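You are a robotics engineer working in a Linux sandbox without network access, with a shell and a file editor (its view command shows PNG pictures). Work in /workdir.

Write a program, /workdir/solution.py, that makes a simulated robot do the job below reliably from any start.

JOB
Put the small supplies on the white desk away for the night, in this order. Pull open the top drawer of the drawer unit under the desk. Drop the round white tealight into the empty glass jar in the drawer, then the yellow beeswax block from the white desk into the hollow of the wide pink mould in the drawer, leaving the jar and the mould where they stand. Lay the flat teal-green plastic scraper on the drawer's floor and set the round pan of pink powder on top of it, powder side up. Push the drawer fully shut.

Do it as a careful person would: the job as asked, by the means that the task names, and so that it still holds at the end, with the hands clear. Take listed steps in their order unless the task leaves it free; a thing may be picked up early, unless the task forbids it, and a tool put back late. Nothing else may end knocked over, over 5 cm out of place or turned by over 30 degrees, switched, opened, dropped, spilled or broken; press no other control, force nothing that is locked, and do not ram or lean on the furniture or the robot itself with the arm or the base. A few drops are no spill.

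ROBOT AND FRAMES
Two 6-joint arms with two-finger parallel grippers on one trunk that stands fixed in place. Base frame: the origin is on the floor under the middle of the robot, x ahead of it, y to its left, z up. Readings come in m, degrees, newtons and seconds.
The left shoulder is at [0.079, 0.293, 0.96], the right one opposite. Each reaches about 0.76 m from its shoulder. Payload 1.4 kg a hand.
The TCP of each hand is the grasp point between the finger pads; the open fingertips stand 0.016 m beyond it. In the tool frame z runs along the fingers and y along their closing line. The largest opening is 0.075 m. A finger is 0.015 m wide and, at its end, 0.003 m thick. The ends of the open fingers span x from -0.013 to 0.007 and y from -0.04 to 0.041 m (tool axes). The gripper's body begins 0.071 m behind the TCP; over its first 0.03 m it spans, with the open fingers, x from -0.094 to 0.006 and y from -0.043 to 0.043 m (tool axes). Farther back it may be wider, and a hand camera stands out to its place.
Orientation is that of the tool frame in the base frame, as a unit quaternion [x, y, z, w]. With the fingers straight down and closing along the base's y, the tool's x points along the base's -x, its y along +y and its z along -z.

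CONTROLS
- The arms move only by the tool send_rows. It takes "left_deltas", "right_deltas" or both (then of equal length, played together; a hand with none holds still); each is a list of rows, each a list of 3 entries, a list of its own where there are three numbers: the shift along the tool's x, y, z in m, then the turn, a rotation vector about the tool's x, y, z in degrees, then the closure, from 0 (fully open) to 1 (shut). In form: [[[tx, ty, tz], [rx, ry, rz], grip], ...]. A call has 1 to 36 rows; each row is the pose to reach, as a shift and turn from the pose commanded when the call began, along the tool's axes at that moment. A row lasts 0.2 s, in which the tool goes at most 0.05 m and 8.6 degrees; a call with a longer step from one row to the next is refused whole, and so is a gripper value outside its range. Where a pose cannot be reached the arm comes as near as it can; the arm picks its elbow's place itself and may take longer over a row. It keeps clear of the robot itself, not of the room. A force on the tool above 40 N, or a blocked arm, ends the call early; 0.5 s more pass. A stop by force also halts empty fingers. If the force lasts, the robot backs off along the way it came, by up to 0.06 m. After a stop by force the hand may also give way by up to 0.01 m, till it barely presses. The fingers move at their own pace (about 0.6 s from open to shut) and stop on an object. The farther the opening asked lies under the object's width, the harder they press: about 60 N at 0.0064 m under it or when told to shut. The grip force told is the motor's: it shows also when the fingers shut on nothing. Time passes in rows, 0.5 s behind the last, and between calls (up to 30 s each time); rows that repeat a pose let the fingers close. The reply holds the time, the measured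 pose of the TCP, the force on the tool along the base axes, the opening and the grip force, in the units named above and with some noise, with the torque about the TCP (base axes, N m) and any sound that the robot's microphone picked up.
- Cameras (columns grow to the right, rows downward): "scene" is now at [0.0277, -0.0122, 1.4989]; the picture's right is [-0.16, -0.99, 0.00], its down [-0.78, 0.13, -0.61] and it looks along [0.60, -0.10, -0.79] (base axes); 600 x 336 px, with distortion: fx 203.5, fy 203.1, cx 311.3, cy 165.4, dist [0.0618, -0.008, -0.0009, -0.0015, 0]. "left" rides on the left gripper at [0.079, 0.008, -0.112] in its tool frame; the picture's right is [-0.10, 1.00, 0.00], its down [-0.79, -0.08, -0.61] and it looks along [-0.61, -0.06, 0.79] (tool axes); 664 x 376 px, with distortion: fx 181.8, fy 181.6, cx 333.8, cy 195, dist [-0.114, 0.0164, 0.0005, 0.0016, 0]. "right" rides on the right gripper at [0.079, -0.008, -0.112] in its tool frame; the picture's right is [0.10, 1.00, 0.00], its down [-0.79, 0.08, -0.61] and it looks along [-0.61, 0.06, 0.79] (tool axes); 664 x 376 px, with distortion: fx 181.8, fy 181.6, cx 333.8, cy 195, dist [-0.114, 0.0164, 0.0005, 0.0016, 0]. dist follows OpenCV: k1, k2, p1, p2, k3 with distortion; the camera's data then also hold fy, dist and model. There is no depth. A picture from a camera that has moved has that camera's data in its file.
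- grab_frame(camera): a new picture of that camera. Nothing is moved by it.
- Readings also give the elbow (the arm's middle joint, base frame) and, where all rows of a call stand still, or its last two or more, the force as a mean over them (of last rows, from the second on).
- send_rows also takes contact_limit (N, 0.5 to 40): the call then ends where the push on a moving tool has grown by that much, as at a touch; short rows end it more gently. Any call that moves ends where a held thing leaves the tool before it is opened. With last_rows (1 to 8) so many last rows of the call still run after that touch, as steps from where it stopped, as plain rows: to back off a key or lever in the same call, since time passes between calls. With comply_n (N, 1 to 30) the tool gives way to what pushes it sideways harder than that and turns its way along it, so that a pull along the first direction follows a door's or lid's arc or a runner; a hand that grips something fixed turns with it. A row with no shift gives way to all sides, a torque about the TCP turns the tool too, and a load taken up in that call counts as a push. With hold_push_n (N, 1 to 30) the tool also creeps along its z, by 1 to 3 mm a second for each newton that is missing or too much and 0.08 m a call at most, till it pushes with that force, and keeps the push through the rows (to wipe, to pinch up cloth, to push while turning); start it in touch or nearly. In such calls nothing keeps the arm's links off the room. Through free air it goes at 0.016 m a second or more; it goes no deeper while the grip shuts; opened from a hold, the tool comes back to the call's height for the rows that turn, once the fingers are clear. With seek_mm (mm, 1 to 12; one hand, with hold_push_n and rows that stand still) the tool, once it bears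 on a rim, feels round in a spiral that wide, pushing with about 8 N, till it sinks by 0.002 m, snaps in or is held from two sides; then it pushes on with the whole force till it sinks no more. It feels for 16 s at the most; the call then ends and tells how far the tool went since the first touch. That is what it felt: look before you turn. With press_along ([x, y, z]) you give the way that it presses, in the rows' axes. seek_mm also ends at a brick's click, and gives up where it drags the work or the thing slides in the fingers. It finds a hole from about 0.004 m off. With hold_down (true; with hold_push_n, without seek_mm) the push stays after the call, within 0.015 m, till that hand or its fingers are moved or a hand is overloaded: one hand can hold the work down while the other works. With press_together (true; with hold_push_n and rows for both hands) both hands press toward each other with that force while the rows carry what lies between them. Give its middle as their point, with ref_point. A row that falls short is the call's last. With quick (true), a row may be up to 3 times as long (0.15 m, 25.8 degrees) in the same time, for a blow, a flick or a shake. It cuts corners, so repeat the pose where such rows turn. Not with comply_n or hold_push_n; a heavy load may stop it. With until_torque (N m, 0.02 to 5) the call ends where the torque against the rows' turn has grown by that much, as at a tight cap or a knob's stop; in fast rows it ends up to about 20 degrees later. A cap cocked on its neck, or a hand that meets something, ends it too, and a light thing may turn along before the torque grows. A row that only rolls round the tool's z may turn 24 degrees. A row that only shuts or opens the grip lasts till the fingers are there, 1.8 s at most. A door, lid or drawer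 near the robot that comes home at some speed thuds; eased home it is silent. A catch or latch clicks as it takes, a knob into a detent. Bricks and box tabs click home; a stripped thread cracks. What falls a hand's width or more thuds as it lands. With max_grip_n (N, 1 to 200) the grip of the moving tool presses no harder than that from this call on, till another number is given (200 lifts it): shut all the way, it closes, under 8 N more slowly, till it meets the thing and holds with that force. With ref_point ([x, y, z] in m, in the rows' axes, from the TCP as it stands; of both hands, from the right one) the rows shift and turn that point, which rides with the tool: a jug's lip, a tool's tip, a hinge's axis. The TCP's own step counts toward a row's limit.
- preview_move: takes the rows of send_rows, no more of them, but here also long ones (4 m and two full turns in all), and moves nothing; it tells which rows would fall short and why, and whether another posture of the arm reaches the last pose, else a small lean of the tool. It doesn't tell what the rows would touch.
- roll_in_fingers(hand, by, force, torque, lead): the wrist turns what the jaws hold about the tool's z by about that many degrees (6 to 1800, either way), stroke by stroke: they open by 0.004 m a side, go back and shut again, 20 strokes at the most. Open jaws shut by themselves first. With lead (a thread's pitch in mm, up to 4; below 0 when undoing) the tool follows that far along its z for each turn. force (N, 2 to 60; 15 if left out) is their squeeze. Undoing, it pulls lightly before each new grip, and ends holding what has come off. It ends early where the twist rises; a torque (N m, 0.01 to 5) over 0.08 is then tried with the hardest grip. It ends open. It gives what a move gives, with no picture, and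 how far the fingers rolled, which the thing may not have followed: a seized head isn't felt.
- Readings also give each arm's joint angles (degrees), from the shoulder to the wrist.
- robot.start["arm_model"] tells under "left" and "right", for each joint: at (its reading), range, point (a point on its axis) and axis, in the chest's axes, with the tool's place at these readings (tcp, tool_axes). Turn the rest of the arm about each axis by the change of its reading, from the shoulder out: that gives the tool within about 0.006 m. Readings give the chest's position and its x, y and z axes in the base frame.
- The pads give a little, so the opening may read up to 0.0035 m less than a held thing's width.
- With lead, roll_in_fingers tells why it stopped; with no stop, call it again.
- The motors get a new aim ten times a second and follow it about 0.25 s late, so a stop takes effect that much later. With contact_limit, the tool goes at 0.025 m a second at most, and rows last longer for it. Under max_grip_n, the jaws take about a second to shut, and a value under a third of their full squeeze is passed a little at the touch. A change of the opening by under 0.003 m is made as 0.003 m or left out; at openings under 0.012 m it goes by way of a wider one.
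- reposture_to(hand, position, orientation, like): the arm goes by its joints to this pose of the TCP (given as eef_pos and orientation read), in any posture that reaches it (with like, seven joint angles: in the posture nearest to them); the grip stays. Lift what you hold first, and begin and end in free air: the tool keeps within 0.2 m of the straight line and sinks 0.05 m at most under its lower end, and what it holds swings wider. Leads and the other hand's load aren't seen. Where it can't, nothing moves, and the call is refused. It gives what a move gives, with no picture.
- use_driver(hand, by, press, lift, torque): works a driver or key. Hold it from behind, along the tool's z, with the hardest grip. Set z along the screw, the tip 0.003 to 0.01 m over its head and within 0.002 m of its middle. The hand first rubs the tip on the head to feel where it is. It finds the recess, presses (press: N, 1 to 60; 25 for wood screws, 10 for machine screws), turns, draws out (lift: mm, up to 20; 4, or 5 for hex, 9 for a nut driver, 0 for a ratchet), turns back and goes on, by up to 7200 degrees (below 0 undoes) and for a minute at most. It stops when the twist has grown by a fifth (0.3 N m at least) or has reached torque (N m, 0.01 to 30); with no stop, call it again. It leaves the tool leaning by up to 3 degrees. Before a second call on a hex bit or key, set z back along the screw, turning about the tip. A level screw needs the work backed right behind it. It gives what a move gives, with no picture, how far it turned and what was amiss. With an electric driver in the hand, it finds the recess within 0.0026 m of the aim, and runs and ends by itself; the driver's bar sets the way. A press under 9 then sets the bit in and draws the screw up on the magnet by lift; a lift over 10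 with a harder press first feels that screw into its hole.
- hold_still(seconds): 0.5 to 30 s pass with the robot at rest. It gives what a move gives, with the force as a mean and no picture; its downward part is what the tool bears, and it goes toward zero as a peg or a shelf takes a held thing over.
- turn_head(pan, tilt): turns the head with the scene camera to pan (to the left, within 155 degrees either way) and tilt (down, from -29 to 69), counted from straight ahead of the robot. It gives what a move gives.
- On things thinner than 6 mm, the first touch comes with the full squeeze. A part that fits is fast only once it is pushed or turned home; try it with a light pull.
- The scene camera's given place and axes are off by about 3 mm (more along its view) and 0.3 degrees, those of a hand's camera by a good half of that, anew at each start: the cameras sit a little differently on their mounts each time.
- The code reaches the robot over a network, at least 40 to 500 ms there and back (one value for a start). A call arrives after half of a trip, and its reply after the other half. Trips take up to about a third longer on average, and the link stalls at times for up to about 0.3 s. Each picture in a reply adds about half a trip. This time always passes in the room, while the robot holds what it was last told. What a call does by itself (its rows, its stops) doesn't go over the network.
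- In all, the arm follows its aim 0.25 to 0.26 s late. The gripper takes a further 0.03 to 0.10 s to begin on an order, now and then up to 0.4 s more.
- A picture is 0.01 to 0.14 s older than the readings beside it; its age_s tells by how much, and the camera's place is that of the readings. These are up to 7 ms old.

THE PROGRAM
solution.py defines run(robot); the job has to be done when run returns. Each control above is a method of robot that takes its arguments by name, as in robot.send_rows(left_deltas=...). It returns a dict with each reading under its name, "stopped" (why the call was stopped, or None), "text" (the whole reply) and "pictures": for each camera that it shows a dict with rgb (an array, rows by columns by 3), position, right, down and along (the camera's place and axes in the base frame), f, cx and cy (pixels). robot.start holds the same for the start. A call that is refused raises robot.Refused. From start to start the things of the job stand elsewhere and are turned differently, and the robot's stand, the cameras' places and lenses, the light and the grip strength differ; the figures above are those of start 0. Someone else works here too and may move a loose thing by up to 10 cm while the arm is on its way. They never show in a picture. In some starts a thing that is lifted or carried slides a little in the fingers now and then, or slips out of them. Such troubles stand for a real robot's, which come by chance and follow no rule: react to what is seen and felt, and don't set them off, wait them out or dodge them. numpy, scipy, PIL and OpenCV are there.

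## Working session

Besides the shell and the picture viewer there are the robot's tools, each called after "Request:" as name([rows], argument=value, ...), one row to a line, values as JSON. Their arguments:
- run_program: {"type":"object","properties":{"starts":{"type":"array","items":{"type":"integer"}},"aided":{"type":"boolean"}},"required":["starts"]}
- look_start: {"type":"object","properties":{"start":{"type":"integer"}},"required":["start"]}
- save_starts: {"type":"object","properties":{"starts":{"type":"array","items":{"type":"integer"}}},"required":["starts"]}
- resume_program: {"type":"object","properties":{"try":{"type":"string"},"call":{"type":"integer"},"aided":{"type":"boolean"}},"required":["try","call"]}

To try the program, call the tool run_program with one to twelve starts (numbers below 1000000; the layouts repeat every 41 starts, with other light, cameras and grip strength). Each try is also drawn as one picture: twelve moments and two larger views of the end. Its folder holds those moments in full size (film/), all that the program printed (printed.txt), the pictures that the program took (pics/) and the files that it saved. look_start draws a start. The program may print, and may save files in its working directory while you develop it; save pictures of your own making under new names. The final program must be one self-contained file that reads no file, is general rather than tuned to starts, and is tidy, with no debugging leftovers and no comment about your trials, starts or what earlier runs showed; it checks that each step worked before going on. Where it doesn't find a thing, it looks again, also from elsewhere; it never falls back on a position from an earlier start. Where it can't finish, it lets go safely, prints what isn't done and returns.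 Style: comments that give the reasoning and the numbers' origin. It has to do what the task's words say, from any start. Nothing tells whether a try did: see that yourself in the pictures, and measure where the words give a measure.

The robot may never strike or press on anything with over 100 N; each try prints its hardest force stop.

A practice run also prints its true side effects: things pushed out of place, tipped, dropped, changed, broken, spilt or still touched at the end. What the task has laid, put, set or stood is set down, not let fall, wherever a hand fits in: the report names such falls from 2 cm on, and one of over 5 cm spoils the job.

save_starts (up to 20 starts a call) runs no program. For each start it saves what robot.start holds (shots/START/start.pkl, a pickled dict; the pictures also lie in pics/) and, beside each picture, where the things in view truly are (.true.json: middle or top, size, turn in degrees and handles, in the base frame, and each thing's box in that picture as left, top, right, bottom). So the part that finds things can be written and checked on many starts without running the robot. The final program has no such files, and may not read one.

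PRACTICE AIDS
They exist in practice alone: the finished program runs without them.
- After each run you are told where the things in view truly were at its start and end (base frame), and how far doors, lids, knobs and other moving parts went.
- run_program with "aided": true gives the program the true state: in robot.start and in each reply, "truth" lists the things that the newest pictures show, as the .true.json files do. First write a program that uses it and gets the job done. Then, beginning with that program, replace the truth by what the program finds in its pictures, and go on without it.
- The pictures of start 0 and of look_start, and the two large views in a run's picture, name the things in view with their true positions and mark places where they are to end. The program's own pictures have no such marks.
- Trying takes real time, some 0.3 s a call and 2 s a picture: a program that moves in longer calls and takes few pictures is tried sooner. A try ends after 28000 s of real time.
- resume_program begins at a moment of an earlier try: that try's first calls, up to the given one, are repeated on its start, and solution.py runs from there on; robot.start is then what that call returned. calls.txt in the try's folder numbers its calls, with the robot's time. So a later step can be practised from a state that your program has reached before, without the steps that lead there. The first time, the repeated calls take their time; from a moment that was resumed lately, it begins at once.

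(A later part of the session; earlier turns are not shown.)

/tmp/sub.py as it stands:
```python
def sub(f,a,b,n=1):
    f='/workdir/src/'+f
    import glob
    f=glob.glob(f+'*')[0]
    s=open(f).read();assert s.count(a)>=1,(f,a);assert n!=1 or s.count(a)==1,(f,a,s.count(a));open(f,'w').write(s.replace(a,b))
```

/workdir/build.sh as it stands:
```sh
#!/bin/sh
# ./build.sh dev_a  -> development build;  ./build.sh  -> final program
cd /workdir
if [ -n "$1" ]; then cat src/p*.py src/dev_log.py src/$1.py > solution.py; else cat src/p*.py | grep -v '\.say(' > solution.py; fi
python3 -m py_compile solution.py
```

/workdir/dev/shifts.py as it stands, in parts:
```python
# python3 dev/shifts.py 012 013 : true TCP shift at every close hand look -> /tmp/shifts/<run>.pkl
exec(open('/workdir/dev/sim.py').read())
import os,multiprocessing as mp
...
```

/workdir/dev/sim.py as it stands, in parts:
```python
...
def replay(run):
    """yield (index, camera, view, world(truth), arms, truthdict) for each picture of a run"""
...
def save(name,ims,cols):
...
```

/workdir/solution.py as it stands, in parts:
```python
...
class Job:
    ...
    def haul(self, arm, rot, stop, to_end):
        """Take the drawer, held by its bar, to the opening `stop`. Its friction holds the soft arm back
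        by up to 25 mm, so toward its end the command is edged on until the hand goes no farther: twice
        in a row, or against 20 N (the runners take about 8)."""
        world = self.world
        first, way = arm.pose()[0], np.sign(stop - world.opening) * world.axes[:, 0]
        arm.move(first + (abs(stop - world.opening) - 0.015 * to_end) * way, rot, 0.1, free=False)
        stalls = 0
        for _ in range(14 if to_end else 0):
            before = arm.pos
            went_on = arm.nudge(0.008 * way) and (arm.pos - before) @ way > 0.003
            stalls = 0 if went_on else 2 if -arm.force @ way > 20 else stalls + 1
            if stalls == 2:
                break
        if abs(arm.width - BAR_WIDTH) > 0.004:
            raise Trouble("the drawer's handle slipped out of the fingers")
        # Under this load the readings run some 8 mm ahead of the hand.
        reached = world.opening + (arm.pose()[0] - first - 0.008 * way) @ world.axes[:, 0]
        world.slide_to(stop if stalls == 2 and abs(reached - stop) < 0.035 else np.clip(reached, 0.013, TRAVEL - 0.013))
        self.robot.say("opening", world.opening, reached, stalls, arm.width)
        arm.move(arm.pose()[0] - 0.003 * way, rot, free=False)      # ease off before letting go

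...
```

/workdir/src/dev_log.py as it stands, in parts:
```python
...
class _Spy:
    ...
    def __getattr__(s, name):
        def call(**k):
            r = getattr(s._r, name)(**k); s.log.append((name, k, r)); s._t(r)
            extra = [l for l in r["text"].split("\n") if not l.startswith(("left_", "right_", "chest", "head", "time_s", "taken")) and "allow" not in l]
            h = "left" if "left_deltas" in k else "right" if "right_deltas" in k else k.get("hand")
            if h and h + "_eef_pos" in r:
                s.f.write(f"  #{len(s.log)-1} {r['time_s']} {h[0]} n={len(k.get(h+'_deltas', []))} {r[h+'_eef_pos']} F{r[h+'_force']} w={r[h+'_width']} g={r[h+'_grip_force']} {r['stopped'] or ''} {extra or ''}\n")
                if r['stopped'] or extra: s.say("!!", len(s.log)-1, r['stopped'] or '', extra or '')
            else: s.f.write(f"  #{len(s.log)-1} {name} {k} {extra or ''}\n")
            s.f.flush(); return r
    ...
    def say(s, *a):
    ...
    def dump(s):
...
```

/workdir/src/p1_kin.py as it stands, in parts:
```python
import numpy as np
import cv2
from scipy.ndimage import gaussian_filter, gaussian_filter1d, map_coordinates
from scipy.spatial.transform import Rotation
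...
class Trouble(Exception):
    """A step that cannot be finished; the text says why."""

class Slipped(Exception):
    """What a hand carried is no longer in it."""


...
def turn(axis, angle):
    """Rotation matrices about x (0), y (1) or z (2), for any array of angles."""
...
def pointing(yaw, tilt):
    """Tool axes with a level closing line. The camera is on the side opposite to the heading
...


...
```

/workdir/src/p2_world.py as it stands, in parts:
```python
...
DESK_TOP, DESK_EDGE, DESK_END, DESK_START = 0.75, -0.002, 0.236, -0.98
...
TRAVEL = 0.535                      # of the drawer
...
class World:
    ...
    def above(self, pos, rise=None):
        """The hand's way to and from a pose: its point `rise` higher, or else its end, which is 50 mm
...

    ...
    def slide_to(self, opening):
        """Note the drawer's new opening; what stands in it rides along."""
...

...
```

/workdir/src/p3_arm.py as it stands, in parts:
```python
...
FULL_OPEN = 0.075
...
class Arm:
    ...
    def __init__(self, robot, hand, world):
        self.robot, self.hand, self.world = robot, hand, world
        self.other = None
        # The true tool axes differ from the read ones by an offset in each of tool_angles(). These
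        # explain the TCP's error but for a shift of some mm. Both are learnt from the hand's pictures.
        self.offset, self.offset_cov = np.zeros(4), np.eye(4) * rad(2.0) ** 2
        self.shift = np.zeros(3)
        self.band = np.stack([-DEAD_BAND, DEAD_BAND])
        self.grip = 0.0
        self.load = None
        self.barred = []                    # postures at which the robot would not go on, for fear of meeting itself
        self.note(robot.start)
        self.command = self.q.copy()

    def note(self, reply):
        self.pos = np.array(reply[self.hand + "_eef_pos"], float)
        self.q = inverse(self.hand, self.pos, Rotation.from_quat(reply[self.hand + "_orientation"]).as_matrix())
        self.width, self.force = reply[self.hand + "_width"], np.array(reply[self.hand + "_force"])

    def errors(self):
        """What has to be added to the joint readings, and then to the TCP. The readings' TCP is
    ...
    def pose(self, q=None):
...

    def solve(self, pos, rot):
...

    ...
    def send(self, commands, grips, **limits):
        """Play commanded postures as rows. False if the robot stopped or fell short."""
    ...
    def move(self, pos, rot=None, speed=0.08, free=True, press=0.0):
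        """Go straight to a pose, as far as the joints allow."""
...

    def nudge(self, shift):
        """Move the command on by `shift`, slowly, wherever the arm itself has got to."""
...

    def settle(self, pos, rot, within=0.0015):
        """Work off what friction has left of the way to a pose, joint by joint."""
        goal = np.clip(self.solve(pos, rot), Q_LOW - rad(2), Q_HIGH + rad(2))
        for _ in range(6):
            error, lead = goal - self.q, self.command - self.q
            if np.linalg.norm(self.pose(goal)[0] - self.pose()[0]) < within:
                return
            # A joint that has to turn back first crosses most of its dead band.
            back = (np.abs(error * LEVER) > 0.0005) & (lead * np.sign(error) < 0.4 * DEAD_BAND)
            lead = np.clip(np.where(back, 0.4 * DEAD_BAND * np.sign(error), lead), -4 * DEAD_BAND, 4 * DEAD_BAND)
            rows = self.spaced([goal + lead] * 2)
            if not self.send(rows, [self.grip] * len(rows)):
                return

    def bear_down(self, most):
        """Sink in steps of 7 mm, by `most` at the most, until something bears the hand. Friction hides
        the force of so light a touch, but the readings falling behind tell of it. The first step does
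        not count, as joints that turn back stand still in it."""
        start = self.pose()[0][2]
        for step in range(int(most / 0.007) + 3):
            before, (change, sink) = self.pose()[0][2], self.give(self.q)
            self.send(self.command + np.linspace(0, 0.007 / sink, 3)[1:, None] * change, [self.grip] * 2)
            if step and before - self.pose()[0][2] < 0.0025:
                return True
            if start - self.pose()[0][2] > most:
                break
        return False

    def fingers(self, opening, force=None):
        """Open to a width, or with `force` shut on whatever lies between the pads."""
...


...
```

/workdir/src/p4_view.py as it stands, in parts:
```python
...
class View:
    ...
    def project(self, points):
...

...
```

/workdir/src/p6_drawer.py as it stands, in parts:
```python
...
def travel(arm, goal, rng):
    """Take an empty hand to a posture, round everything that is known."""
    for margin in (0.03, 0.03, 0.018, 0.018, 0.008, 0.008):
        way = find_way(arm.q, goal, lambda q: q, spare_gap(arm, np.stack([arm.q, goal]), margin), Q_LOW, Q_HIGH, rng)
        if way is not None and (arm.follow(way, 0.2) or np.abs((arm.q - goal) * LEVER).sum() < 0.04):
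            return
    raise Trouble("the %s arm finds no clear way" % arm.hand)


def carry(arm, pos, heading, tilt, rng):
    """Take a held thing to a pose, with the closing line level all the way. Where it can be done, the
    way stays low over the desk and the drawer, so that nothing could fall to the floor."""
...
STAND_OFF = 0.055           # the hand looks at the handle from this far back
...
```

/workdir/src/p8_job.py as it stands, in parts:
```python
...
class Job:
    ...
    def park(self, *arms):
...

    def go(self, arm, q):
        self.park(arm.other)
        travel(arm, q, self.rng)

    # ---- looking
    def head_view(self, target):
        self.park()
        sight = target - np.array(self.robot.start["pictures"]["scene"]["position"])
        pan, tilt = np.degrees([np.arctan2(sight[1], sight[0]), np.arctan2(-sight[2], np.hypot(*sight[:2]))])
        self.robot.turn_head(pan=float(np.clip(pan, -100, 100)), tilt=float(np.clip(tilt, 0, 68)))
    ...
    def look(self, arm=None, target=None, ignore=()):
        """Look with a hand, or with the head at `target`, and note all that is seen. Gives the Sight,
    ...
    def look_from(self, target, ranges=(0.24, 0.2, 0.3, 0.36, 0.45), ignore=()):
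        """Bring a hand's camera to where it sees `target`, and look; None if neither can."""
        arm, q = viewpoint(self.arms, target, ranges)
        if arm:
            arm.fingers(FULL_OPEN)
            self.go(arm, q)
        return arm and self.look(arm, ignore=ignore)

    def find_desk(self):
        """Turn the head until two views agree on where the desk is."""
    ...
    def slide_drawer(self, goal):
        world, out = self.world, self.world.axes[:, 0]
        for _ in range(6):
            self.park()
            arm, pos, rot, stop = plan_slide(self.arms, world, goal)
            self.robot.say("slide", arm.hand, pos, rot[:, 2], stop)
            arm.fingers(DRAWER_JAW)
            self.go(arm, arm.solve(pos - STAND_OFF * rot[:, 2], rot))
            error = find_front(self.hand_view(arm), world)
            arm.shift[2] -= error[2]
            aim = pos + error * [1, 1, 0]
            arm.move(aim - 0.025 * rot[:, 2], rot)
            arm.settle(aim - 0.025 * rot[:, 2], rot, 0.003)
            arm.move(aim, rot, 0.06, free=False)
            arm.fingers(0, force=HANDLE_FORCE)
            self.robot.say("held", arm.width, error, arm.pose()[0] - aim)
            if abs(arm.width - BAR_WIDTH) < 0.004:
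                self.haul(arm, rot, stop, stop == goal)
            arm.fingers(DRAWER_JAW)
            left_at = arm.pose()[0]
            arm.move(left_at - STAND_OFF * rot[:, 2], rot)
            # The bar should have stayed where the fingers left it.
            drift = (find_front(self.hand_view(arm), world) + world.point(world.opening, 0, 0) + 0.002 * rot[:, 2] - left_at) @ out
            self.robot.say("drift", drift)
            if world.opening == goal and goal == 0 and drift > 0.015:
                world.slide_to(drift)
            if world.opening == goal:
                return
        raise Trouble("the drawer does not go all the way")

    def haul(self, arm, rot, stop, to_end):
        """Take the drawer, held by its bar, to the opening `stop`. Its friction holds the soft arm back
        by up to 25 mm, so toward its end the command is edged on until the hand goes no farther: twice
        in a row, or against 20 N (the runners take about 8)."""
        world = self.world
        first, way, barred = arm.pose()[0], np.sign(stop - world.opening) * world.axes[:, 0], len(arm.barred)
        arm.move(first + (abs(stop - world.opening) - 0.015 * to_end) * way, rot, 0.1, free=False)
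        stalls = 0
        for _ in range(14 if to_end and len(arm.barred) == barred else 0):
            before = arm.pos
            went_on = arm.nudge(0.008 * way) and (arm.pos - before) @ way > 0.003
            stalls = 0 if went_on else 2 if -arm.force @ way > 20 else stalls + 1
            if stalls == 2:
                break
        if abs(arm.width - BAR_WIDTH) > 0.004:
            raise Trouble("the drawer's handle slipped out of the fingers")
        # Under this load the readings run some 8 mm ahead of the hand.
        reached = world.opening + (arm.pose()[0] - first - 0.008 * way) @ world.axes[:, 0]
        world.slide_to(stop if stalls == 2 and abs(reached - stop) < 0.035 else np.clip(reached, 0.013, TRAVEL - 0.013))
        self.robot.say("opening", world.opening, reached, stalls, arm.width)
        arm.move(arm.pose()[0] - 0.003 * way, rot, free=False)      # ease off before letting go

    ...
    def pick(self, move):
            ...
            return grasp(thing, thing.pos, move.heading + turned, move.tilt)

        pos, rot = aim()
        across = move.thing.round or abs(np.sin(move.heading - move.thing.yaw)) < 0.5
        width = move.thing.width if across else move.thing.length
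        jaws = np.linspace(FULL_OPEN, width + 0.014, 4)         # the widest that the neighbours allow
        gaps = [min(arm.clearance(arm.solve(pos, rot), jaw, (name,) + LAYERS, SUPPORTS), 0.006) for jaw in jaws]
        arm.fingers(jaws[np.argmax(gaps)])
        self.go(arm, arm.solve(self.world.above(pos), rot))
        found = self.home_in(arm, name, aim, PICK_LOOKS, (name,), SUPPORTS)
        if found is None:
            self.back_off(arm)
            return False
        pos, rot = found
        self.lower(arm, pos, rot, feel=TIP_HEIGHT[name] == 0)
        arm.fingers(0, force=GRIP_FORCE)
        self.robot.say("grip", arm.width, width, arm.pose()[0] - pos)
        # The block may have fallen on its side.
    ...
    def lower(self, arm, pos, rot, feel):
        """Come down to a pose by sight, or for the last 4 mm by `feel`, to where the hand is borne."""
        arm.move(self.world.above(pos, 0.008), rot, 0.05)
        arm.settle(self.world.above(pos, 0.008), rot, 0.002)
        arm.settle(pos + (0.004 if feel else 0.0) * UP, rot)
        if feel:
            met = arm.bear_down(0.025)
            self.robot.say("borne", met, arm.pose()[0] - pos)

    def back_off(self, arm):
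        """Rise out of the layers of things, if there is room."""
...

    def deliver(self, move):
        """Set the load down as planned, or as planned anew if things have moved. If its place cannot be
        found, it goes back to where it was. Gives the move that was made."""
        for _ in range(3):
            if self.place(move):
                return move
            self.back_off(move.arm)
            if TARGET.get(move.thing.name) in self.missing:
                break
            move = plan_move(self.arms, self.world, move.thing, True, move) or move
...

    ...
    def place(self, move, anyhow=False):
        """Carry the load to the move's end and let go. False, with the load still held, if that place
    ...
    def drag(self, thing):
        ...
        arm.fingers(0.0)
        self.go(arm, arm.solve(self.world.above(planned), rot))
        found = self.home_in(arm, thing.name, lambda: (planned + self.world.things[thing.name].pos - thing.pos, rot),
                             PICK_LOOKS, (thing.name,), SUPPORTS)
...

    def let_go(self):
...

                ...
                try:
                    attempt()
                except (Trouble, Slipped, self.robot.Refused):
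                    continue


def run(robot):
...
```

```bash
cd /workdir && python3 - <<'E'
exec(open('/tmp/sub.py').read())
sub('p1','''class Slipped(Exception):''','''class NoWay(Trouble):
    """An arm cannot get to where it was to go."""


class Slipped(Exception):''')
sub('p3','''self.width, self.force = reply[self.hand + "_width"], np.array(reply[self.hand + "_force"])
''','''self.width, self.force = reply[self.hand + "_width"], np.array(reply[self.hand + "_force"])
        self.heard = str(reply.get("heard"))
''')
sub('p3','''        self.barred = []                    # postures at which the robot would not go on, for fear of meeting itself
''','''        self.barred = []                    # postures that it could not get to or past, to be shunned from then on
''')
sub('p3','''        not count, as joints that turn back stand still in it."""''','''        not count, as joints that turn back stand still in it. The last is taken back, to ease the push."""''')
sub('p3','''            if step and before - self.pose()[0][2] < 0.0025:
                return True
            if start - self.pose()[0][2] > most:
                break
        return False
''','''            if step and before - self.pose()[0][2] < 0.0025:
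                self.send(self.command[None] - 0.006 / sink * change, [self.grip])
                return
            if start - self.pose()[0][2] > most:
                return
''')
sub('p6','''            return
    raise Trouble("the %s arm finds no clear way" % arm.hand)


def carry''','''            return
    arm.barred.append(goal)
    raise NoWay("the %s arm finds no clear way" % arm.hand)


def carry''')
sub('p6','''    raise Trouble("the %s arm finds no clear way" % arm.hand)
''','''    arm.barred.append(arm.solve(pos, pointing(heading, tilt)))
    raise NoWay("the %s arm finds no clear way" % arm.hand)
''')
sub('p8','''        if feel:
            met = arm.bear_down(0.025)
            self.robot.say("borne", met, arm.pose()[0] - pos)
''','''        if feel:
            arm.bear_down(0.025)
            self.robot.say("borne", arm.pose()[0] - pos)
''')
sub('p8','''by up to 25 mm, so toward its end the command is edged on until the hand goes no farther: twice
        in a row, or against 20 N (the runners take about 8)."""''','''by up to 25 mm, so toward its end the command is edged on until the hand goes no farther, twice
        in a row or against 20 N (the runners take about 8), or the catch clicks, 1 mm from shut."""''')
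sub('p8','''        for _ in range(14 if to_end and len(arm.barred) == barred else 0):
            before = arm.pos
            went_on = arm.nudge(0.008 * way) and (arm.pos - before) @ way > 0.003
            stalls = 0 if went_on else 2 if -arm.force @ way > 20 else stalls + 1
''','''        for _ in range(14 if to_end else 0):
            before, clicked = arm.pos, stop == 0 and "click" in arm.heard
            went_on = arm.nudge((0.003 if clicked else 0.008) * way) and (arm.pos - before) @ way > 0.003
            stalls = 2 if clicked else 0 if went_on else 2 if -arm.force @ way > 20 else stalls + 1
''')
sub('p8','''        world.slide_to(stop if stalls == 2 and abs(reached - stop) < 0.035 else np.clip(reached, 0.013, TRAVEL - 0.013))
''','''        at_end = stalls == 2 and abs(reached - stop) < 0.035 and len(arm.barred) == barred
        world.slide_to(stop if at_end else np.clip(reached, 0.013, TRAVEL - 0.013))
''')
sub('p8','''    def go(self, arm, q):
        self.park(arm.other)
        travel(arm, q, self.rng)
''','''    def go(self, arm, q):
        """Take an empty hand to a posture, with the other arm out of the way. False if there is no way."""
        self.park(arm.other)
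        try:
            travel(arm, q, self.rng)
        except NoWay:
            return False
        return True
''')
sub('p8','''        if arm:
            arm.fingers(FULL_OPEN)
            self.go(arm, q)
        return arm and self.look(arm, ignore=ignore)
''','''        if arm:
            arm.fingers(FULL_OPEN)
        return self.look(arm, ignore=ignore) if arm and self.go(arm, q) else None
''')
sub('p8','''            self.go(arm, arm.solve(pos - STAND_OFF * rot[:, 2], rot))
''','''            if not self.go(arm, arm.solve(pos - STAND_OFF * rot[:, 2], rot)):
                continue
''')
sub('p8',"        for _ in range(6):\n            self.park()","        for _ in range(8):\n            self.park()")
sub('p8','''        self.go(arm, arm.solve(self.world.above(pos), rot))
        found''','''        if not self.go(arm, arm.solve(self.world.above(pos), rot)):
            return False
        found''')
sub('p8','''        self.go(arm, arm.solve(self.world.above(planned), rot))
''','''        if not self.go(arm, arm.solve(self.world.above(planned), rot)):
            return
''')
sub('p8','''            if self.place(move):
                return move
            self.back_off(move.arm)
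''','''            with suppress(NoWay):
                if self.place(move):
                    return move
            self.back_off(move.arm)
''')
sub('p8','''                try:
                    attempt()
                except (Trouble, Slipped, self.robot.Refused):
                    continue
''','''                with suppress(Trouble, Slipped, self.robot.Refused):
                    attempt()
''')
sub('p1','import numpy as np\nimport cv2\n','from contextlib import suppress\n\nimport cv2\nimport numpy as np\n')
E
./build.sh dev_a
```

```text
(no output)
```

Request:
run_program(starts=[3,11,22,9,10,12,13,14,17,21], aided=true)

```text
start 3: the program ran to its end; ended at 418 s after 224 calls; force stops 0; side effects: none; picture: runs/016_start3/film.png
truly, at the start (base frame, m): top drawer unit drawer middle [0.84, 0.161, 0.554], slid to 0.0 (shut 0.0, open 0.535); tealight middle [0.54, 0.112, 0.758], turned 133.0 degrees; yellow beeswax block middle [0.607, 0.051, 0.758], turned 131.0 degrees; green plastic wax scraper middle [0.72, 0.048, 0.753], turned -96.0 degrees; pan of pink mica middle [0.717, 0.256, 0.756], turned 129.0 degrees
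truly, at the end (base frame, m): top drawer unit drawer middle [0.84, 0.161, 0.554], slid to 0.0007 (shut 0.0, open 0.535); tealight middle [0.85, 0.152, 0.553], turned 102.0 degrees; spare candle jar middle [0.854, 0.154, 0.571], turned 59.0 degrees; yellow beeswax block middle [0.941, 0.341, 0.56], turned 150.0 degrees; flat pink lotus mould middle [0.94, 0.34, 0.555], turned 124.0 degrees; green plastic wax scraper middle [0.808, 0.256, 0.541], turned -45.0 degrees; pan of pink mica middle [0.809, 0.259, 0.55], turned 85.0 degrees
truly, parts that move: top drawer unit drawer slides from 0 (shut) to 535 (open) mm: 0 at the start, 0 to 535 on the way, 0.7 at the end; middle drawer unit drawer slides from 0 (shut) to 535 (open) mm: 0 at the start, 0 to 0 on the way, 0 at the end; back wick peg jaw turns from 0 (shut) to 14 (open) degrees: -0 at the start, -0 to -0 on the way, -0 at the end; middle wick peg jaw turns from 0 (shut) to 14 (open) degrees: -0 at the start, -0 to -0 on the way, -0 at the end; front wick peg jaw turns from 0 (shut) to 14 (open) degrees: -0 at the start, -0 to -0 on the way, -0 at the end; dial turns from 0 (shut) to 355 (open) degrees: 0 at the start, 0 to 0 on the way, 0 at the end; wick case lid turns from 0 (shut) to 125 (open) degrees: -0 at the start, -0 to -0 on the way, -0 at the end

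start 11: the program ran to its end; ended at 352 s after 189 calls; force stops 0; side effects: none; picture: runs/016_start11/film.png
truly, at the start (base frame, m): top drawer unit drawer middle [0.43, 0.508, 0.554], slid to 0.0 (shut 0.0, open 0.535); tealight middle [0.367, 0.367, 0.758], turned -106.0 degrees; yellow beeswax block middle [0.5, 0.353, 0.758], turned 64.0 degrees; green plastic wax scraper middle [0.186, 0.462, 0.753], turned 137.0 degrees; pan of pink mica middle [0.235, 0.374, 0.756], turned 20.0 degrees; red glue tape roller middle [0.457, 0.46, 0.758], turned 0.0 degrees; warming plate cord middle [0.29, 0.599, 0.757]
truly, at the end (base frame, m): top drawer unit drawer middle [0.43, 0.508, 0.554], slid to 0.0001 (shut 0.0, open 0.535); flat pink lotus mould middle [0.38, 0.587, 0.555], turned 178.0 degrees; green plastic wax scraper middle [0.428, 0.443, 0.541], turned 106.0 degrees; pan of pink mica middle [0.425, 0.449, 0.55], turned -145.0 degrees; blue hand fan middle [0.003, 0.725, 0.768], turned 16.0 degrees; fan rotor middle [-0.011, 0.773, 0.768], turned to 0.0 degrees (shut 0.0, open 360.0); warming plate cord middle [0.29, 0.599, 0.757]; warming plate middle [-0.213, 0.688, 0.804], turned 2.0 degrees
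truly, parts that move: top drawer unit drawer slides from 0 (shut) to 535 (open) mm: 0 at the start, 0 to 535 on the way, 0.1 at the end; fan rotor turns from 0 (shut) to 360 (open) degrees: 0 at the start, 0 to 0 on the way, 0 at the end; middle drawer unit drawer slides from 0 (shut) to 535 (open) mm: 0 at the start, 0 to 0 on the way, 0 at the end; back wick peg jaw turns from 0 (shut) to 14 (open) degrees: -0 at the start, -0 to -0 on the way, -0 at the end; middle wick peg jaw turns from 0 (shut) to 14 (open) degrees: -0 at the start, -0 to -0 on the way, -0 at the end; front wick peg jaw turns from 0 (shut) to 14 (open) degrees: -0 at the start, -0 to -0 on the way, -0 at the end; dial turns from 0 (shut) to 355 (open) degrees: 0 at the start, 0 to 0 on the way, 0 at the end; wick case lid turns from 0 (shut) to 125 (open) degrees: -0 at the start, -0 to -0 on the way, -0 at the end

start 22: the program ran to its end; ended at 490 s after 256 calls; force stops 0; side effects: none; picture: runs/016_start22/film.png
truly, at the start (base frame, m): top drawer unit drawer middle [0.798, -0.204, 0.554], slid to 0.0 (shut 0.0, open 0.535); tealight middle [0.733, 0.04, 0.758], turned 121.0 degrees; yellow beeswax block middle [0.572, -0.238, 0.758], turned 162.0 degrees; green plastic wax scraper middle [0.732, -0.114, 0.753], turned 177.0 degrees; pan of pink mica middle [0.651, -0.041, 0.756], turned 54.0 degrees
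truly, at the end (base frame, m): top drawer unit drawer middle [0.797, -0.203, 0.554], slid to 0.0003 (shut 0.0, open 0.535)
truly, parts that move: top drawer unit drawer slides from 0 (shut) to 535 (open) mm: 0 at the start, 0 to 535 on the way, 0.3 at the end; middle drawer unit drawer slides from 0 (shut) to 535 (open) mm: 0 at the start, 0 to 0 on the way, 0 at the end; middle wick peg jaw turns from 0 (shut) to 14 (open) degrees: -0 at the start, -0 to -0 on the way, -0 at the end; front wick peg jaw turns from 0 (shut) to 14 (open) degrees: -0 at the start, -0 to -0 on the way, -0 at the end; back wick peg jaw turns from 0 (shut) to 14 (open) degrees: -0 at the start, -0 to -0 on the way, -0 at the end; dial turns from 0 (shut) to 355 (open) degrees: 0 at the start, 0 to 0 on the way, 0 at the end

start 9: the program ran to its end; ended at 383 s after 180 calls; force stops 0; side effects: none; picture: runs/016_start9/film.png
truly, at the start (base frame, m): top drawer unit drawer middle [0.38, 0.608, 0.554], slid to 0.0 (shut 0.0, open 0.535); tealight middle [0.418, 0.443, 0.758], turned 172.0 degrees; yellow beeswax block middle [0.361, 0.455, 0.758], turned -91.0 degrees; green plastic wax scraper middle [0.395, 0.594, 0.753], turned -70.0 degrees; pan of pink mica middle [0.288, 0.49, 0.756], turned 17.0 degrees; warming plate cord middle [0.24, 0.699, 0.757]; red glue tape roller middle [0.495, 0.62, 0.758], turned 0.0 degrees
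truly, at the end (base frame, m): top drawer unit drawer middle [0.38, 0.608, 0.554], slid to 0.0 (shut 0.0, open 0.535); warming plate cord middle [0.24, 0.699, 0.757]; blue hand fan middle [-0.047, 0.825, 0.768], turned 16.0 degrees; fan rotor middle [-0.061, 0.873, 0.768], turned to 0.0 degrees (shut 0.0, open 360.0)
truly, parts that move: top drawer unit drawer slides from 0 (shut) to 535 (open) mm: 0 at the start, 0 to 535 on the way, 0 at the end; fan rotor turns from 0 (shut) to 360 (open) degrees: 0 at the start, 0 to 0 on the way, 0 at the end; middle drawer unit drawer slides from 0 (shut) to 535 (open) mm: 0 at the start, 0 to 0 on the way, 0 at the end; back wick peg jaw turns from 0 (shut) to 14 (open) degrees: -0 at the start, -0 to -0 on the way, -0 at the end; middle wick peg jaw turns from 0 (shut) to 14 (open) degrees: -0 at the start, -0 to -0 on the way, -0 at the end; front wick peg jaw turns from 0 (shut) to 14 (open) degrees: -0 at the start, -0 to -0 on the way, -0 at the end; dial turns from 0 (shut) to 355 (open) degrees: 0 at the start, 0 to 0 on the way, 0 at the end; wick case lid turns from 0 (shut) to 125 (open) degrees: -0 at the start, -0 to -0 on the way, -0 at the end

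start 10: the program ran to its end; ended at 425 s after 202 calls; force stops 0; side effects: none; picture: runs/016_start10/film.png
truly, at the start (base frame, m): top drawer unit drawer middle [0.84, 0.232, 0.554], slid to 0.0 (shut 0.0, open 0.535); tealight middle [0.508, 0.247, 0.758], turned 117.0 degrees; yellow beeswax block middle [0.633, 0.086, 0.758], turned 57.0 degrees; green plastic wax scraper middle [0.666, 0.298, 0.753], turned -8.0 degrees; pan of pink mica middle [0.607, 0.398, 0.756], turned 94.0 degrees
truly, at the end (base frame, m): top drawer unit drawer middle [0.84, 0.232, 0.554], slid to 0.0003 (shut 0.0, open 0.535)
truly, parts that move: top drawer unit drawer slides from 0 (shut) to 535 (open) mm: 0 at the start, 0 to 535 on the way, 0.3 at the end; middle drawer unit drawer slides from 0 (shut) to 535 (open) mm: 0 at the start, 0 to 0 on the way, 0 at the end; back wick peg jaw turns from 0 (shut) to 14 (open) degrees: -0 at the start, -0 to -0 on the way, -0 at the end; middle wick peg jaw turns from 0 (shut) to 14 (open) degrees: -0 at the start, -0 to -0 on the way, -0 at the end; front wick peg jaw turns from 0 (shut) to 14 (open) degrees: -0 at the start, -0 to -0 on the way, -0 at the end; dial turns from 0 (shut) to 355 (open) degrees: 0 at the start, 0 to 0 on the way, 0 at the end; wick case lid turns from 0 (shut) to 125 (open) degrees: -0 at the start, -0 to -0 on the way, -0 at the end; fan rotor turns from 0 (shut) to 360 (open) degrees: 0 at the start, 0 to 0 on the way, 0 at the end

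start 12: the program ran to its end; ended at 404 s after 224 calls; force stops 0; side effects: none; picture: runs/016_start12/film.png
truly, at the start (base frame, m): top drawer unit drawer middle [0.84, 0.161, 0.554], slid to 0.0 (shut 0.0, open 0.535); tealight middle [0.552, 0.231, 0.758], turned 149.0 degrees; yellow beeswax block middle [0.68, 0.059, 0.758], turned -56.0 degrees; green plastic wax scraper middle [0.651, 0.368, 0.753], turned 146.0 degrees; pan of pink mica middle [0.542, 0.402, 0.756], turned -41.0 degrees
truly, at the end (base frame, m): top drawer unit drawer middle [0.84, 0.161, 0.554], slid to 0.0007 (shut 0.0, open 0.535); spare candle jar middle [0.934, 0.132, 0.571], turned -131.0 degrees; yellow beeswax block middle [0.823, 0.195, 0.56], turned -31.0 degrees; flat pink lotus mould middle [0.819, 0.195, 0.555], turned 43.0 degrees; green plastic wax scraper middle [0.889, 0.344, 0.541], turned 135.0 degrees; pan of pink mica middle [0.892, 0.342, 0.55], turned -87.0 degrees
truly, parts that move: top drawer unit drawer slides from 0 (shut) to 535 (open) mm: 0 at the start, 0 to 535 on the way, 0.7 at the end; middle drawer unit drawer slides from 0 (shut) to 535 (open) mm: 0 at the start, 0 to 0 on the way, 0 at the end; back wick peg jaw turns from 0 (shut) to 14 (open) degrees: -0 at the start, -0 to -0 on the way, -0 at the end; middle wick peg jaw turns from 0 (shut) to 14 (open) degrees: -0 at the start, -0 to -0 on the way, -0 at the end; front wick peg jaw turns from 0 (shut) to 14 (open) degrees: -0 at the start, -0 to -0 on the way, -0 at the end; dial turns from 0 (shut) to 355 (open) degrees: 0 at the start, 0 to 0 on the way, 0 at the end; fan rotor turns from 0 (shut) to 360 (open) degrees: 0 at the start, 0 to 0 on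 the way, 0 at the end; wick case lid turns from 0 (shut) to 125 (open) degrees: -0 at the start, -0 to -0 on the way, -0 at the end

start 13: the program ran to its end; ended at 27 s after 16 calls; force stops 0; side effects: none; picture: runs/016_start13/film.png
truly, at the start (base frame, m): top drawer unit drawer middle [0.42, -0.608, 0.554], slid to 0.0 (shut 0.0, open 0.535); tealight middle [0.393, -0.385, 0.758], turned 86.0 degrees; yellow beeswax block middle [0.365, -0.467, 0.758], turned 3.0 degrees; green plastic wax scraper middle [0.495, -0.502, 0.753], turned 2.0 degrees; pan of pink mica middle [0.521, -0.354, 0.756], turned 64.0 degrees; red glue tape roller middle [0.305, -0.52, 0.758], turned 180.0 degrees; warming plate plug middle [0.242, -0.774, 0.807], turned -180.0 degrees; dial middle [0.41, -0.8, 0.798], turned to 0.0 degrees (shut 0.0, open 355.0); warming plate cord middle [0.56, -0.699, 0.757]; kitchen timer middle [0.41, -0.8, 0.767], turned -180.0 degrees
truly, at the end (base frame, m): top drawer unit drawer middle [0.42, -0.608, 0.554], slid to 0.0 (shut 0.0, open 0.535); tealight middle [0.393, -0.385, 0.758], turned 86.0 degrees; yellow beeswax block middle [0.365, -0.467, 0.758], turned 3.0 degrees; green plastic wax scraper middle [0.495, -0.502, 0.753], turned 2.0 degrees; pan of pink mica middle [0.521, -0.354, 0.756], turned 64.0 degrees; red glue tape roller middle [0.305, -0.52, 0.758], turned 180.0 degrees; warming plate plug middle [0.242, -0.774, 0.807], turned -180.0 degrees
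truly, parts that move: top drawer unit drawer slides from 0 (shut) to 535 (open) mm: 0 at the start, 0 to 0 on the way, 0 at the end; dial turns from 0 (shut) to 355 (open) degrees: 0 at the start, 0 to 0 on the way, 0 at the end
Stopped because the desk is not in sight. Not done: pull the drawer open; drop the tealight into the jar; drop the beeswax block into the mould; lay the scraper in the drawer; set the pan on the scraper; push the drawer shut.

start 14: the program ran to its end; ended at 162 s after 69 calls; force stops 21, the hardest at 46 N; side effects: none; picture: runs/016_start14/film.png
truly, at the start (base frame, m): top drawer unit drawer middle [0.47, -0.558, 0.554], slid to 0.0 (shut 0.0, open 0.535); tealight middle [0.539, -0.338, 0.758], turned -178.0 degrees; yellow beeswax block middle [0.271, -0.38, 0.758], turned 136.0 degrees; green plastic wax scraper middle [0.507, -0.516, 0.753], turned -179.0 degrees; pan of pink mica middle [0.624, -0.413, 0.756], turned 97.0 degrees; red glue tape roller middle [0.283, -0.51, 0.758], turned 180.0 degrees; warming plate plug middle [0.292, -0.724, 0.807], turned -180.0 degrees
truly, at the end (base frame, m): top drawer unit drawer middle [0.47, -0.558, 0.554], slid to 0.0 (shut 0.0, open 0.535); tealight middle [0.519, -0.405, 0.758], turned 113.0 degrees; yellow beeswax block middle [0.271, -0.38, 0.758], turned 136.0 degrees; green plastic wax scraper middle [0.507, -0.516, 0.753], turned -179.0 degrees; pan of pink mica middle [0.692, -0.353, 0.756], turned 67.0 degrees; red glue tape roller middle [0.283, -0.51, 0.758], turned 180.0 degrees; warming plate plug middle [0.292, -0.724, 0.807], turned -180.0 degrees
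truly, parts that move: top drawer unit drawer slides from 0 (shut) to 535 (open) mm: 0 at the start, 0 to 0 on the way, 0 at the end; dial turns from 0 (shut) to 355 (open) degrees: 0 at the start, 0 to 0 on the way, 0 at the end; middle drawer unit drawer slides from 0 (shut) to 535 (open) mm: 0 at the start, 0 to 0 on the way, 0 at the end
Stopped because the right arm finds no clear way. Not done: pull the drawer open; drop the tealight into the jar; drop the beeswax block into the mould; lay the scraper in the drawer; set the pan on the scraper; push the drawer shut.

start 17: the program ran to its end; ended at 468 s after 245 calls; force stops 0; side effects: none; picture: runs/016_start17/film.png
truly, at the start (base frame, m): top drawer unit drawer middle [0.84, 0.161, 0.554], slid to 0.0 (shut 0.0, open 0.535); tealight middle [0.528, 0.325, 0.758], turned -79.0 degrees; yellow beeswax block middle [0.693, 0.027, 0.758], turned 127.0 degrees; green plastic wax scraper middle [0.699, 0.315, 0.753], turned 84.0 degrees; pan of pink mica middle [0.494, 0.149, 0.756], turned -134.0 degrees; warming plate middle [0.512, 0.743, 0.804], turned -43.0 degrees
truly, at the end (base frame, m): top drawer unit drawer middle [0.84, 0.161, 0.554], slid to 0.0 (shut 0.0, open 0.535)
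truly, parts that move: top drawer unit drawer slides from 0 (shut) to 535 (open) mm: 0 at the start, 0 to 535 on the way, 0 at the end; middle drawer unit drawer slides from 0 (shut) to 535 (open) mm: 0 at the start, 0 to 0 on the way, 0 at the end; back wick peg jaw turns from 0 (shut) to 14 (open) degrees: -0 at the start, -0 to -0 on the way, -0 at the end; middle wick peg jaw turns from 0 (shut) to 14 (open) degrees: -0 at the start, -0 to -0 on the way, -0 at the end; front wick peg jaw turns from 0 (shut) to 14 (open) degrees: -0 at the start, -0 to -0 on the way, -0 at the end; fan rotor turns from 0 (shut) to 360 (open) degrees: 0 at the start, 0 to 0 on the way, 0 at the end; fan button slides from 0 (shut) to 2 (open) mm: -0 at the start, -0 to -0 on the way, -0 at the end; dial turns from 0 (shut) to 355 (open) degrees: 0 at the start, 0 to 0 on the way, 0 at the end

start 21: the program ran to its end; ended at 347 s after 169 calls; force stops 0; side effects: none; picture: runs/016_start21/film.png
truly, at the start (base frame, m): top drawer unit drawer middle [0.84, 0.232, 0.554], slid to 0.0 (shut 0.0, open 0.535); tealight middle [0.665, 0.037, 0.758], turned 52.0 degrees; yellow beeswax block middle [0.74, -0.007, 0.758], turned 137.0 degrees; green plastic wax scraper middle [0.766, 0.254, 0.753], turned -63.0 degrees; pan of pink mica middle [0.652, 0.247, 0.756], turned -41.0 degrees
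truly, at the end (base frame, m): top drawer unit drawer middle [0.462, -0.146, 0.554], slid to 0.535 (shut 0.0, open 0.535); tealight middle [0.605, -0.079, 0.553], turned 23.0 degrees; spare candle jar middle [0.613, -0.081, 0.571], turned 66.0 degrees; yellow beeswax block middle [0.547, 0.023, 0.57], turned 153.0 degrees; flat pink lotus mould middle [0.543, 0.028, 0.555], turned 53.0 degrees; green plastic wax scraper middle [0.766, 0.254, 0.753], turned -63.0 degrees; top drawer unit drawer inside top [0.508, -0.1, 0.537], turned -45.0 degrees; pan of pink mica middle [0.652, 0.247, 0.756], turned -41.0 degrees
truly, parts that move: top drawer unit drawer slides from 0 (shut) to 535 (open) mm: 0 at the start, 0 to 535 on the way, 535 at the end; middle drawer unit drawer slides from 0 (shut) to 535 (open) mm: 0 at the start, 0 to 0 on the way, 0 at the end; back wick peg jaw turns from 0 (shut) to 14 (open) degrees: -0 at the start, -0 to -0 on the way, -0 at the end; middle wick peg jaw turns from 0 (shut) to 14 (open) degrees: -0 at the start, -0 to -0 on the way, -0 at the end; front wick peg jaw turns from 0 (shut) to 14 (open) degrees: -0 at the start, -0 to -0 on the way, -0 at the end; dial turns from 0 (shut) to 355 (open) degrees: 0 at the start, 0 to 0 on the way, 0 at the end; wick case lid turns from 0 (shut) to 125 (open) degrees: -0 at the start, -0 to -0 on the way, -0 at the end
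Stopped because the scraper is out of reach. Not done: lay the scraper in the drawer; set the pan on the scraper; push the drawer shut.
```

```bash
cd /workdir; python3 dev/judge.py 016 | cut -c1-200; echo == 14; head -30 runs/016_start14/trace.txt | cut -c1-200; echo == 21;  grep -v '^  #' runs/016_start21/trace.txt | cut -c1-150 | tail -42
```

```text
016_start3 hd-135 t0 tea 4 z0.544 t0|blk 1 z0.552 t0|scr z0.537|pan 3 z0.544 t0 |mv j1 m1 r1 |dr 0.0007 F30 moves 4 drags 3 slips 0 J [-0.28  0.01] M [-0.47 -0.06] 
016_start9 hd-90 t0 tea 1 z0.544 t0|blk 2 z0.552 t0|scr z0.537|pan 2 z0.544 t0 |mv j1 m0 r0 |dr 0.0000 F22 moves 4 drags 0 slips 0 J [-0.48  0.09] M [-0.4  -0.06] 
016_start10 hd-135 t420 tea 5 z0.544 t0|blk 3 z0.552 t0|scr z0.537|pan 4 z0.544 t0 |mv j1 m0 r0 |dr 0.0003 F30 moves 5 drags 0 slips 0 J [-0.45  0.1 ] M [-0.42 -0.05] 
016_start11 hd-90 t351 tea 2 z0.544 t0|blk 2 z0.552 t0|scr z0.537|pan 7 z0.544 t0 |mv j0 m0 r0 |dr 0.0001 F22 moves 4 drags 1 slips 0 J [-0.44  0.06] M [-0.36 -0.05] 
016_start12 hd-135 t0 tea 11 z0.538 t90|blk 4 z0.552 t0|scr z0.537|pan 4 z0.544 t0 |mv j1 m1 r1 |dr 0.0007 F31 moves 5 drags 0 slips 0 J [-0.32  0.09] M [-0.29 -0.04] 
016_start13 hd90 t26 tea 12746 z0.750 t0|blk 12785 z0.750 t0|scr z0.750|pan 150 z0.750 t0 |mv r0 |dr 0.0000 F4 moves 0 drags 0 slips 0 J  M  Stopped because the desk is not in sight. Not done: pull th
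016_start14 hd90 t156 tea 12850 z0.750 t0|blk 12658 z0.750 t0|scr z0.750|pan 247 z0.750 t0 |mv r0 |dr 0.0000 F7 moves 0 drags 0 slips 0 J  M  Stopped because the right arm finds no clear way. Not done
016_start17 hd-135 t467 tea 6 z0.544 t0|blk 5 z0.552 t0|scr z0.537|pan 4 z0.544 t0 |mv j0 m0 r0 |dr 0.0000 F26 moves 5 drags 1 slips 0 J [-0.27  0.11] M [-0.44 -0.04] 
016_start21 hd-135 t345 tea 8 z0.544 t0|blk 6 z0.552 t22|scr z0.750|pan 114 z0.750 t0 |mv j1 m0 r1 |dr 0.5350 F25 moves 4 drags 3 slips 0 J [-0.43  0.06] M [-0.46 -0.07] Stopped because the scraper is
016_start22 hd135 t0 tea 7 z0.544 t0|blk 3 z0.552 t0|scr z0.537|pan 2 z0.544 t0 |mv j0 m0 r0 |dr 0.0003 F24 moves 6 drags 1 slips 0 J [-0.46  0.13] M [-0.47 -0.06] 
== 14
  #1 5.5 l n=24 [0.0671, 0.5295, 1.0264] F[0.9, 4.2, 2.1] w=0.075 g=0.0  
  #2 9.5 r n=16 [0.067, -0.5297, 1.0252] F[1.4, 4.4, -3.1] w=0.075 g=0.1  
  #3 turn_head {'pan': 0.5480111869833763, 'tilt': 54.073359949338816} 
  #4 grab_frame {'camera': 'scene'} 
  #5 turn_head {'pan': 32.26895192485027, 'tilt': 52.16895343271065} 
  #6 grab_frame {'camera': 'scene'} 
  #7 turn_head {'pan': 19.927806752102295, 'tilt': 53.62441130990838} 
  #8 grab_frame {'camera': 'scene'} 
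desk (array([0.5279, 0.0528, 0.    ]), np.float64(-1.5728494799826658))
  #9 turn_head {'pan': 26.830379418947746, 'tilt': 57.932084460507454} 
  #10 grab_frame {'camera': 'scene'} 
L10 head  0.8s
slide right [0.5289 0.0537 0.5685] [ 0.5009  0.432  -0.75  ] 0.535
  #11 21.9 r n=3 [0.067, -0.5301, 1.0257] F[0.9, 2.5, -2.6] w=0.042 g=0.0  
  #12 26.9 r n=32 [0.5781, -0.3426, 0.7708] F[0.5, -0.1, -0.1] w=0.042 g=0.1 stopped in row 22 (right hand): the force on the tool passed its limit at 40 N (the readings are from after the stop); the 
!! 12 stopped in row 22 (right hand): the force on the tool passed its limit at 40 N (the readings are from after the stop); the commanded pose is now the measured one ['stops so far: 1, the hardest a
  #13 28.7 r n=14 [0.6116, -0.2912, 0.7698] F[4.4, -0.3, -1.4] w=0.042 g=0.3 stopped in row 5 (right hand): the force on the tool passed its limit at 40 N (the readings are from after the stop); the c
!! 13 stopped in row 5 (right hand): the force on the tool passed its limit at 40 N (the readings are from after the stop); the commanded pose is now the measured one ['stops so far: 2, the hardest at
  #14 30.2 r n=13 [0.6198, -0.2644, 0.7698] F[-0.5, 0.7, -1.0] w=0.0418 g=0.1 stopped in row 4 (right hand): the force on the tool passed its limit at 40 N (the readings are from after the stop); the 
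!! 14 stopped in row 4 (right hand): the force on the tool passed its limit at 40 N (the readings are from after the stop); the commanded pose is now the measured one ['stops so far: 3, the hardest at
  #15 33.7 r n=13 [0.5039, 0.0281, 0.6106] F[-3.6, -3.3, 3.4] w=0.042 g=0.1  ['stops so far: 3, the hardest at 40 N']
!! 15  ['stops so far: 3, the hardest at 40 N']
  #16 grab_frame {'camera': 'right'} 
  #17 36.4 r n=6 [0.5188, 0.0351, 0.5938] F[-5.2, -2.2, 3.7] w=0.042 g=0.1  ['stops so far: 3, the hardest at 40 N']
!! 17  ['stops so far: 3, the hardest at 40 N']
  #18 37.6 r n=2 [0.5166, 0.0359, 0.5918] F[-3.3, -2.1, 3.1] w=0.042 g=0.1  ['stops so far: 3, the hardest at 40 N']
!! 18  ['stops so far: 3, the hardest at 40 N']
  #19 40.0 r n=8 [0.5302, 0.0468, 0.5731] F[-4.0, -2.8, 4.1] w=0.042 g=0.1  ['stops so far: 3, the hardest at 40 N']
!! 19  ['stops so far: 3, the hardest at 40 N']
  #20 43.2 r n=7 [0.5302, 0.0468, 0.5729] F[-2.8, -1.9, 3.1] w=0.0 g=8.8  ['stops so far: 3, the hardest at 40 N']
== 21
!! 132  ['stops so far: 1']
!! 133  ['stops so far: 1']
!! 134  ['stops so far: 1']
!! 135  ['stops so far: 1']
!! 136  ['stops so far: 1']
!! 137  ['stops so far: 1']
!! 138  ['stops so far: 1']
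grip 0.0292 0.03 [-0.0001 -0.0005  0.0014]
!! 139  ['stops so far: 1']
!! 140  ['stops so far: 1']
L141 l rol peg sh[-8  2  0] 0.3s
!! 142  ['stops so far: 1']
L143 l mou[0,-1] rol peg sh[-4  6  3] 0.3s
!! 144  ['stops so far: 1']
L145 l mou[-1,-2] rol peg sh[-3  8  3] 0.5s
!! 146  ['stops so far: 1']
!! 147  ['stops so far: 1']
!! 148  ['stops so far: 1']
!! 149  ['stops so far: 1']
!! 150  ['stops so far: 1']
!! 151  ['stops so far: 1']
!! 152  ['stops so far: 1']
!! 153  ['stops so far: 1']
!! 154  ['stops so far: 1']
!! 155  ['stops so far: 1']
release 0.0292 [ 0.004  -0.0024  0.0038]
!! 156  ['stops so far: 1']
!! 157  ['stops so far: 1']
!! 158  ['stops so far: 1']
L159 l mou[0,-2] rol peg sh[-4  9  3] 0.4s
in mould 1311 1961
drag scraper left [0.7534 0.2585 0.7695] [ 0.7759 -0.2627 -0.5736] [-0.0383  0.0321  0.    ]
!! 160  ['stops so far: 1']
!! 161  ['stops so far: 1']
L162 l scr[0,2] pan[0,2] rol peg sh[-10  -1  -1] 0.2s
!! 163  ['stops so far: 1']
L164 l pan[-1,3] rol peg sh[-3 -8 17] 0.2s
!! 165  ['stops so far: 1']
L166 l scr[42,-22] rol peg sh[-3 -8 22] 0.2s
!! 167  ['stops so far: 1']
!! 168  ['stops so far: 1']
!! 169  ['stops so far: 1']
```

```bash
cd /workdir && sed -i 's/"time_s", "taken"))/"time_s", "taken", "stops so"))/' src/dev_log.py && cat > /tmp/u10.py <<'E'
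exec(open('/workdir/dev/sim.py').read())
ims=[]
for run in ('016_start13','016_start14'):
    n=0
    for i,c,v,w,A,T in replay('runs/'+run):
        if c!='scene' or n>=(4 if '13' in run[4:] else 2): continue
        n+=1;d=find_desk(v);im=v.rgb.astype(np.uint8).copy();im[v.hidden>0]//=2
        print(run,i,d and (d[0],round(np.degrees(d[1]),1)),w.origin,round(np.degrees(w.heading)))
        if d:
            P=d[0]+np.array([[DESK_EDGE,-.5,.75],[DESK_EDGE,DESK_END,.75],[-.33,DESK_END,.75]])@turn(2,d[1]).T
            cv2.polylines(im,[np.int32(v.project(P))],False,(255,0,0),1)
        ims.append(im)
save('/tmp/a.png',ims,2)
E
python3 /tmp/u10.py
```

```text
016_start13 4 (array([0.766, 0.134, 0.   ]), np.float64(-86.9)) [ 0.42  -0.332  0.   ] 90
016_start13 6 None [ 0.42  -0.332  0.   ] 90
016_start13 8 None [ 0.42  -0.332  0.   ] 90
016_start13 10 (array([ 0.308, -0.799,  0.   ]), np.float64(-178.3)) [ 0.42  -0.332  0.   ] 90
016_start14 4 None [ 0.47  -0.282  0.   ] 90
016_start14 6 (array([0.526, 0.06 , 0.   ]), np.float64(-90.1)) [ 0.47  -0.282  0.   ] 90
```

View /tmp/a.png

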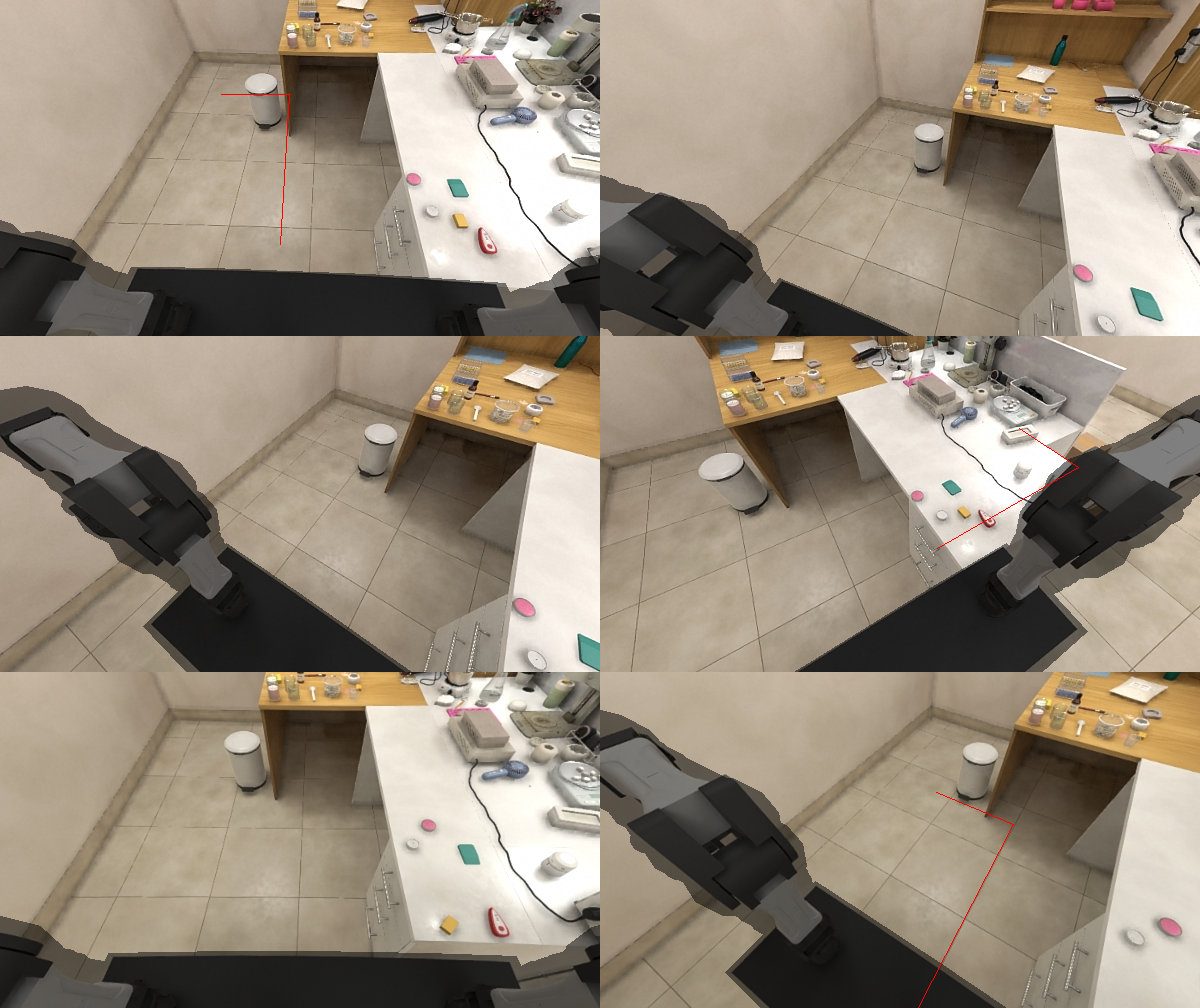

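```bash
cd /workdir && cat > src/dev_c.py <<'E'
def run(robot):
    robot = _Spy(robot)
    job = Job(robot); job.park()
    for pan, tilt in ((0, 50), (35, 50), (-35, 50), (0, 62)):
        robot.turn_head(pan=pan, tilt=tilt); robot.grab_frame(camera="scene")
    robot.dump()
E
./build.sh dev_c
```

```text
(no output)
```

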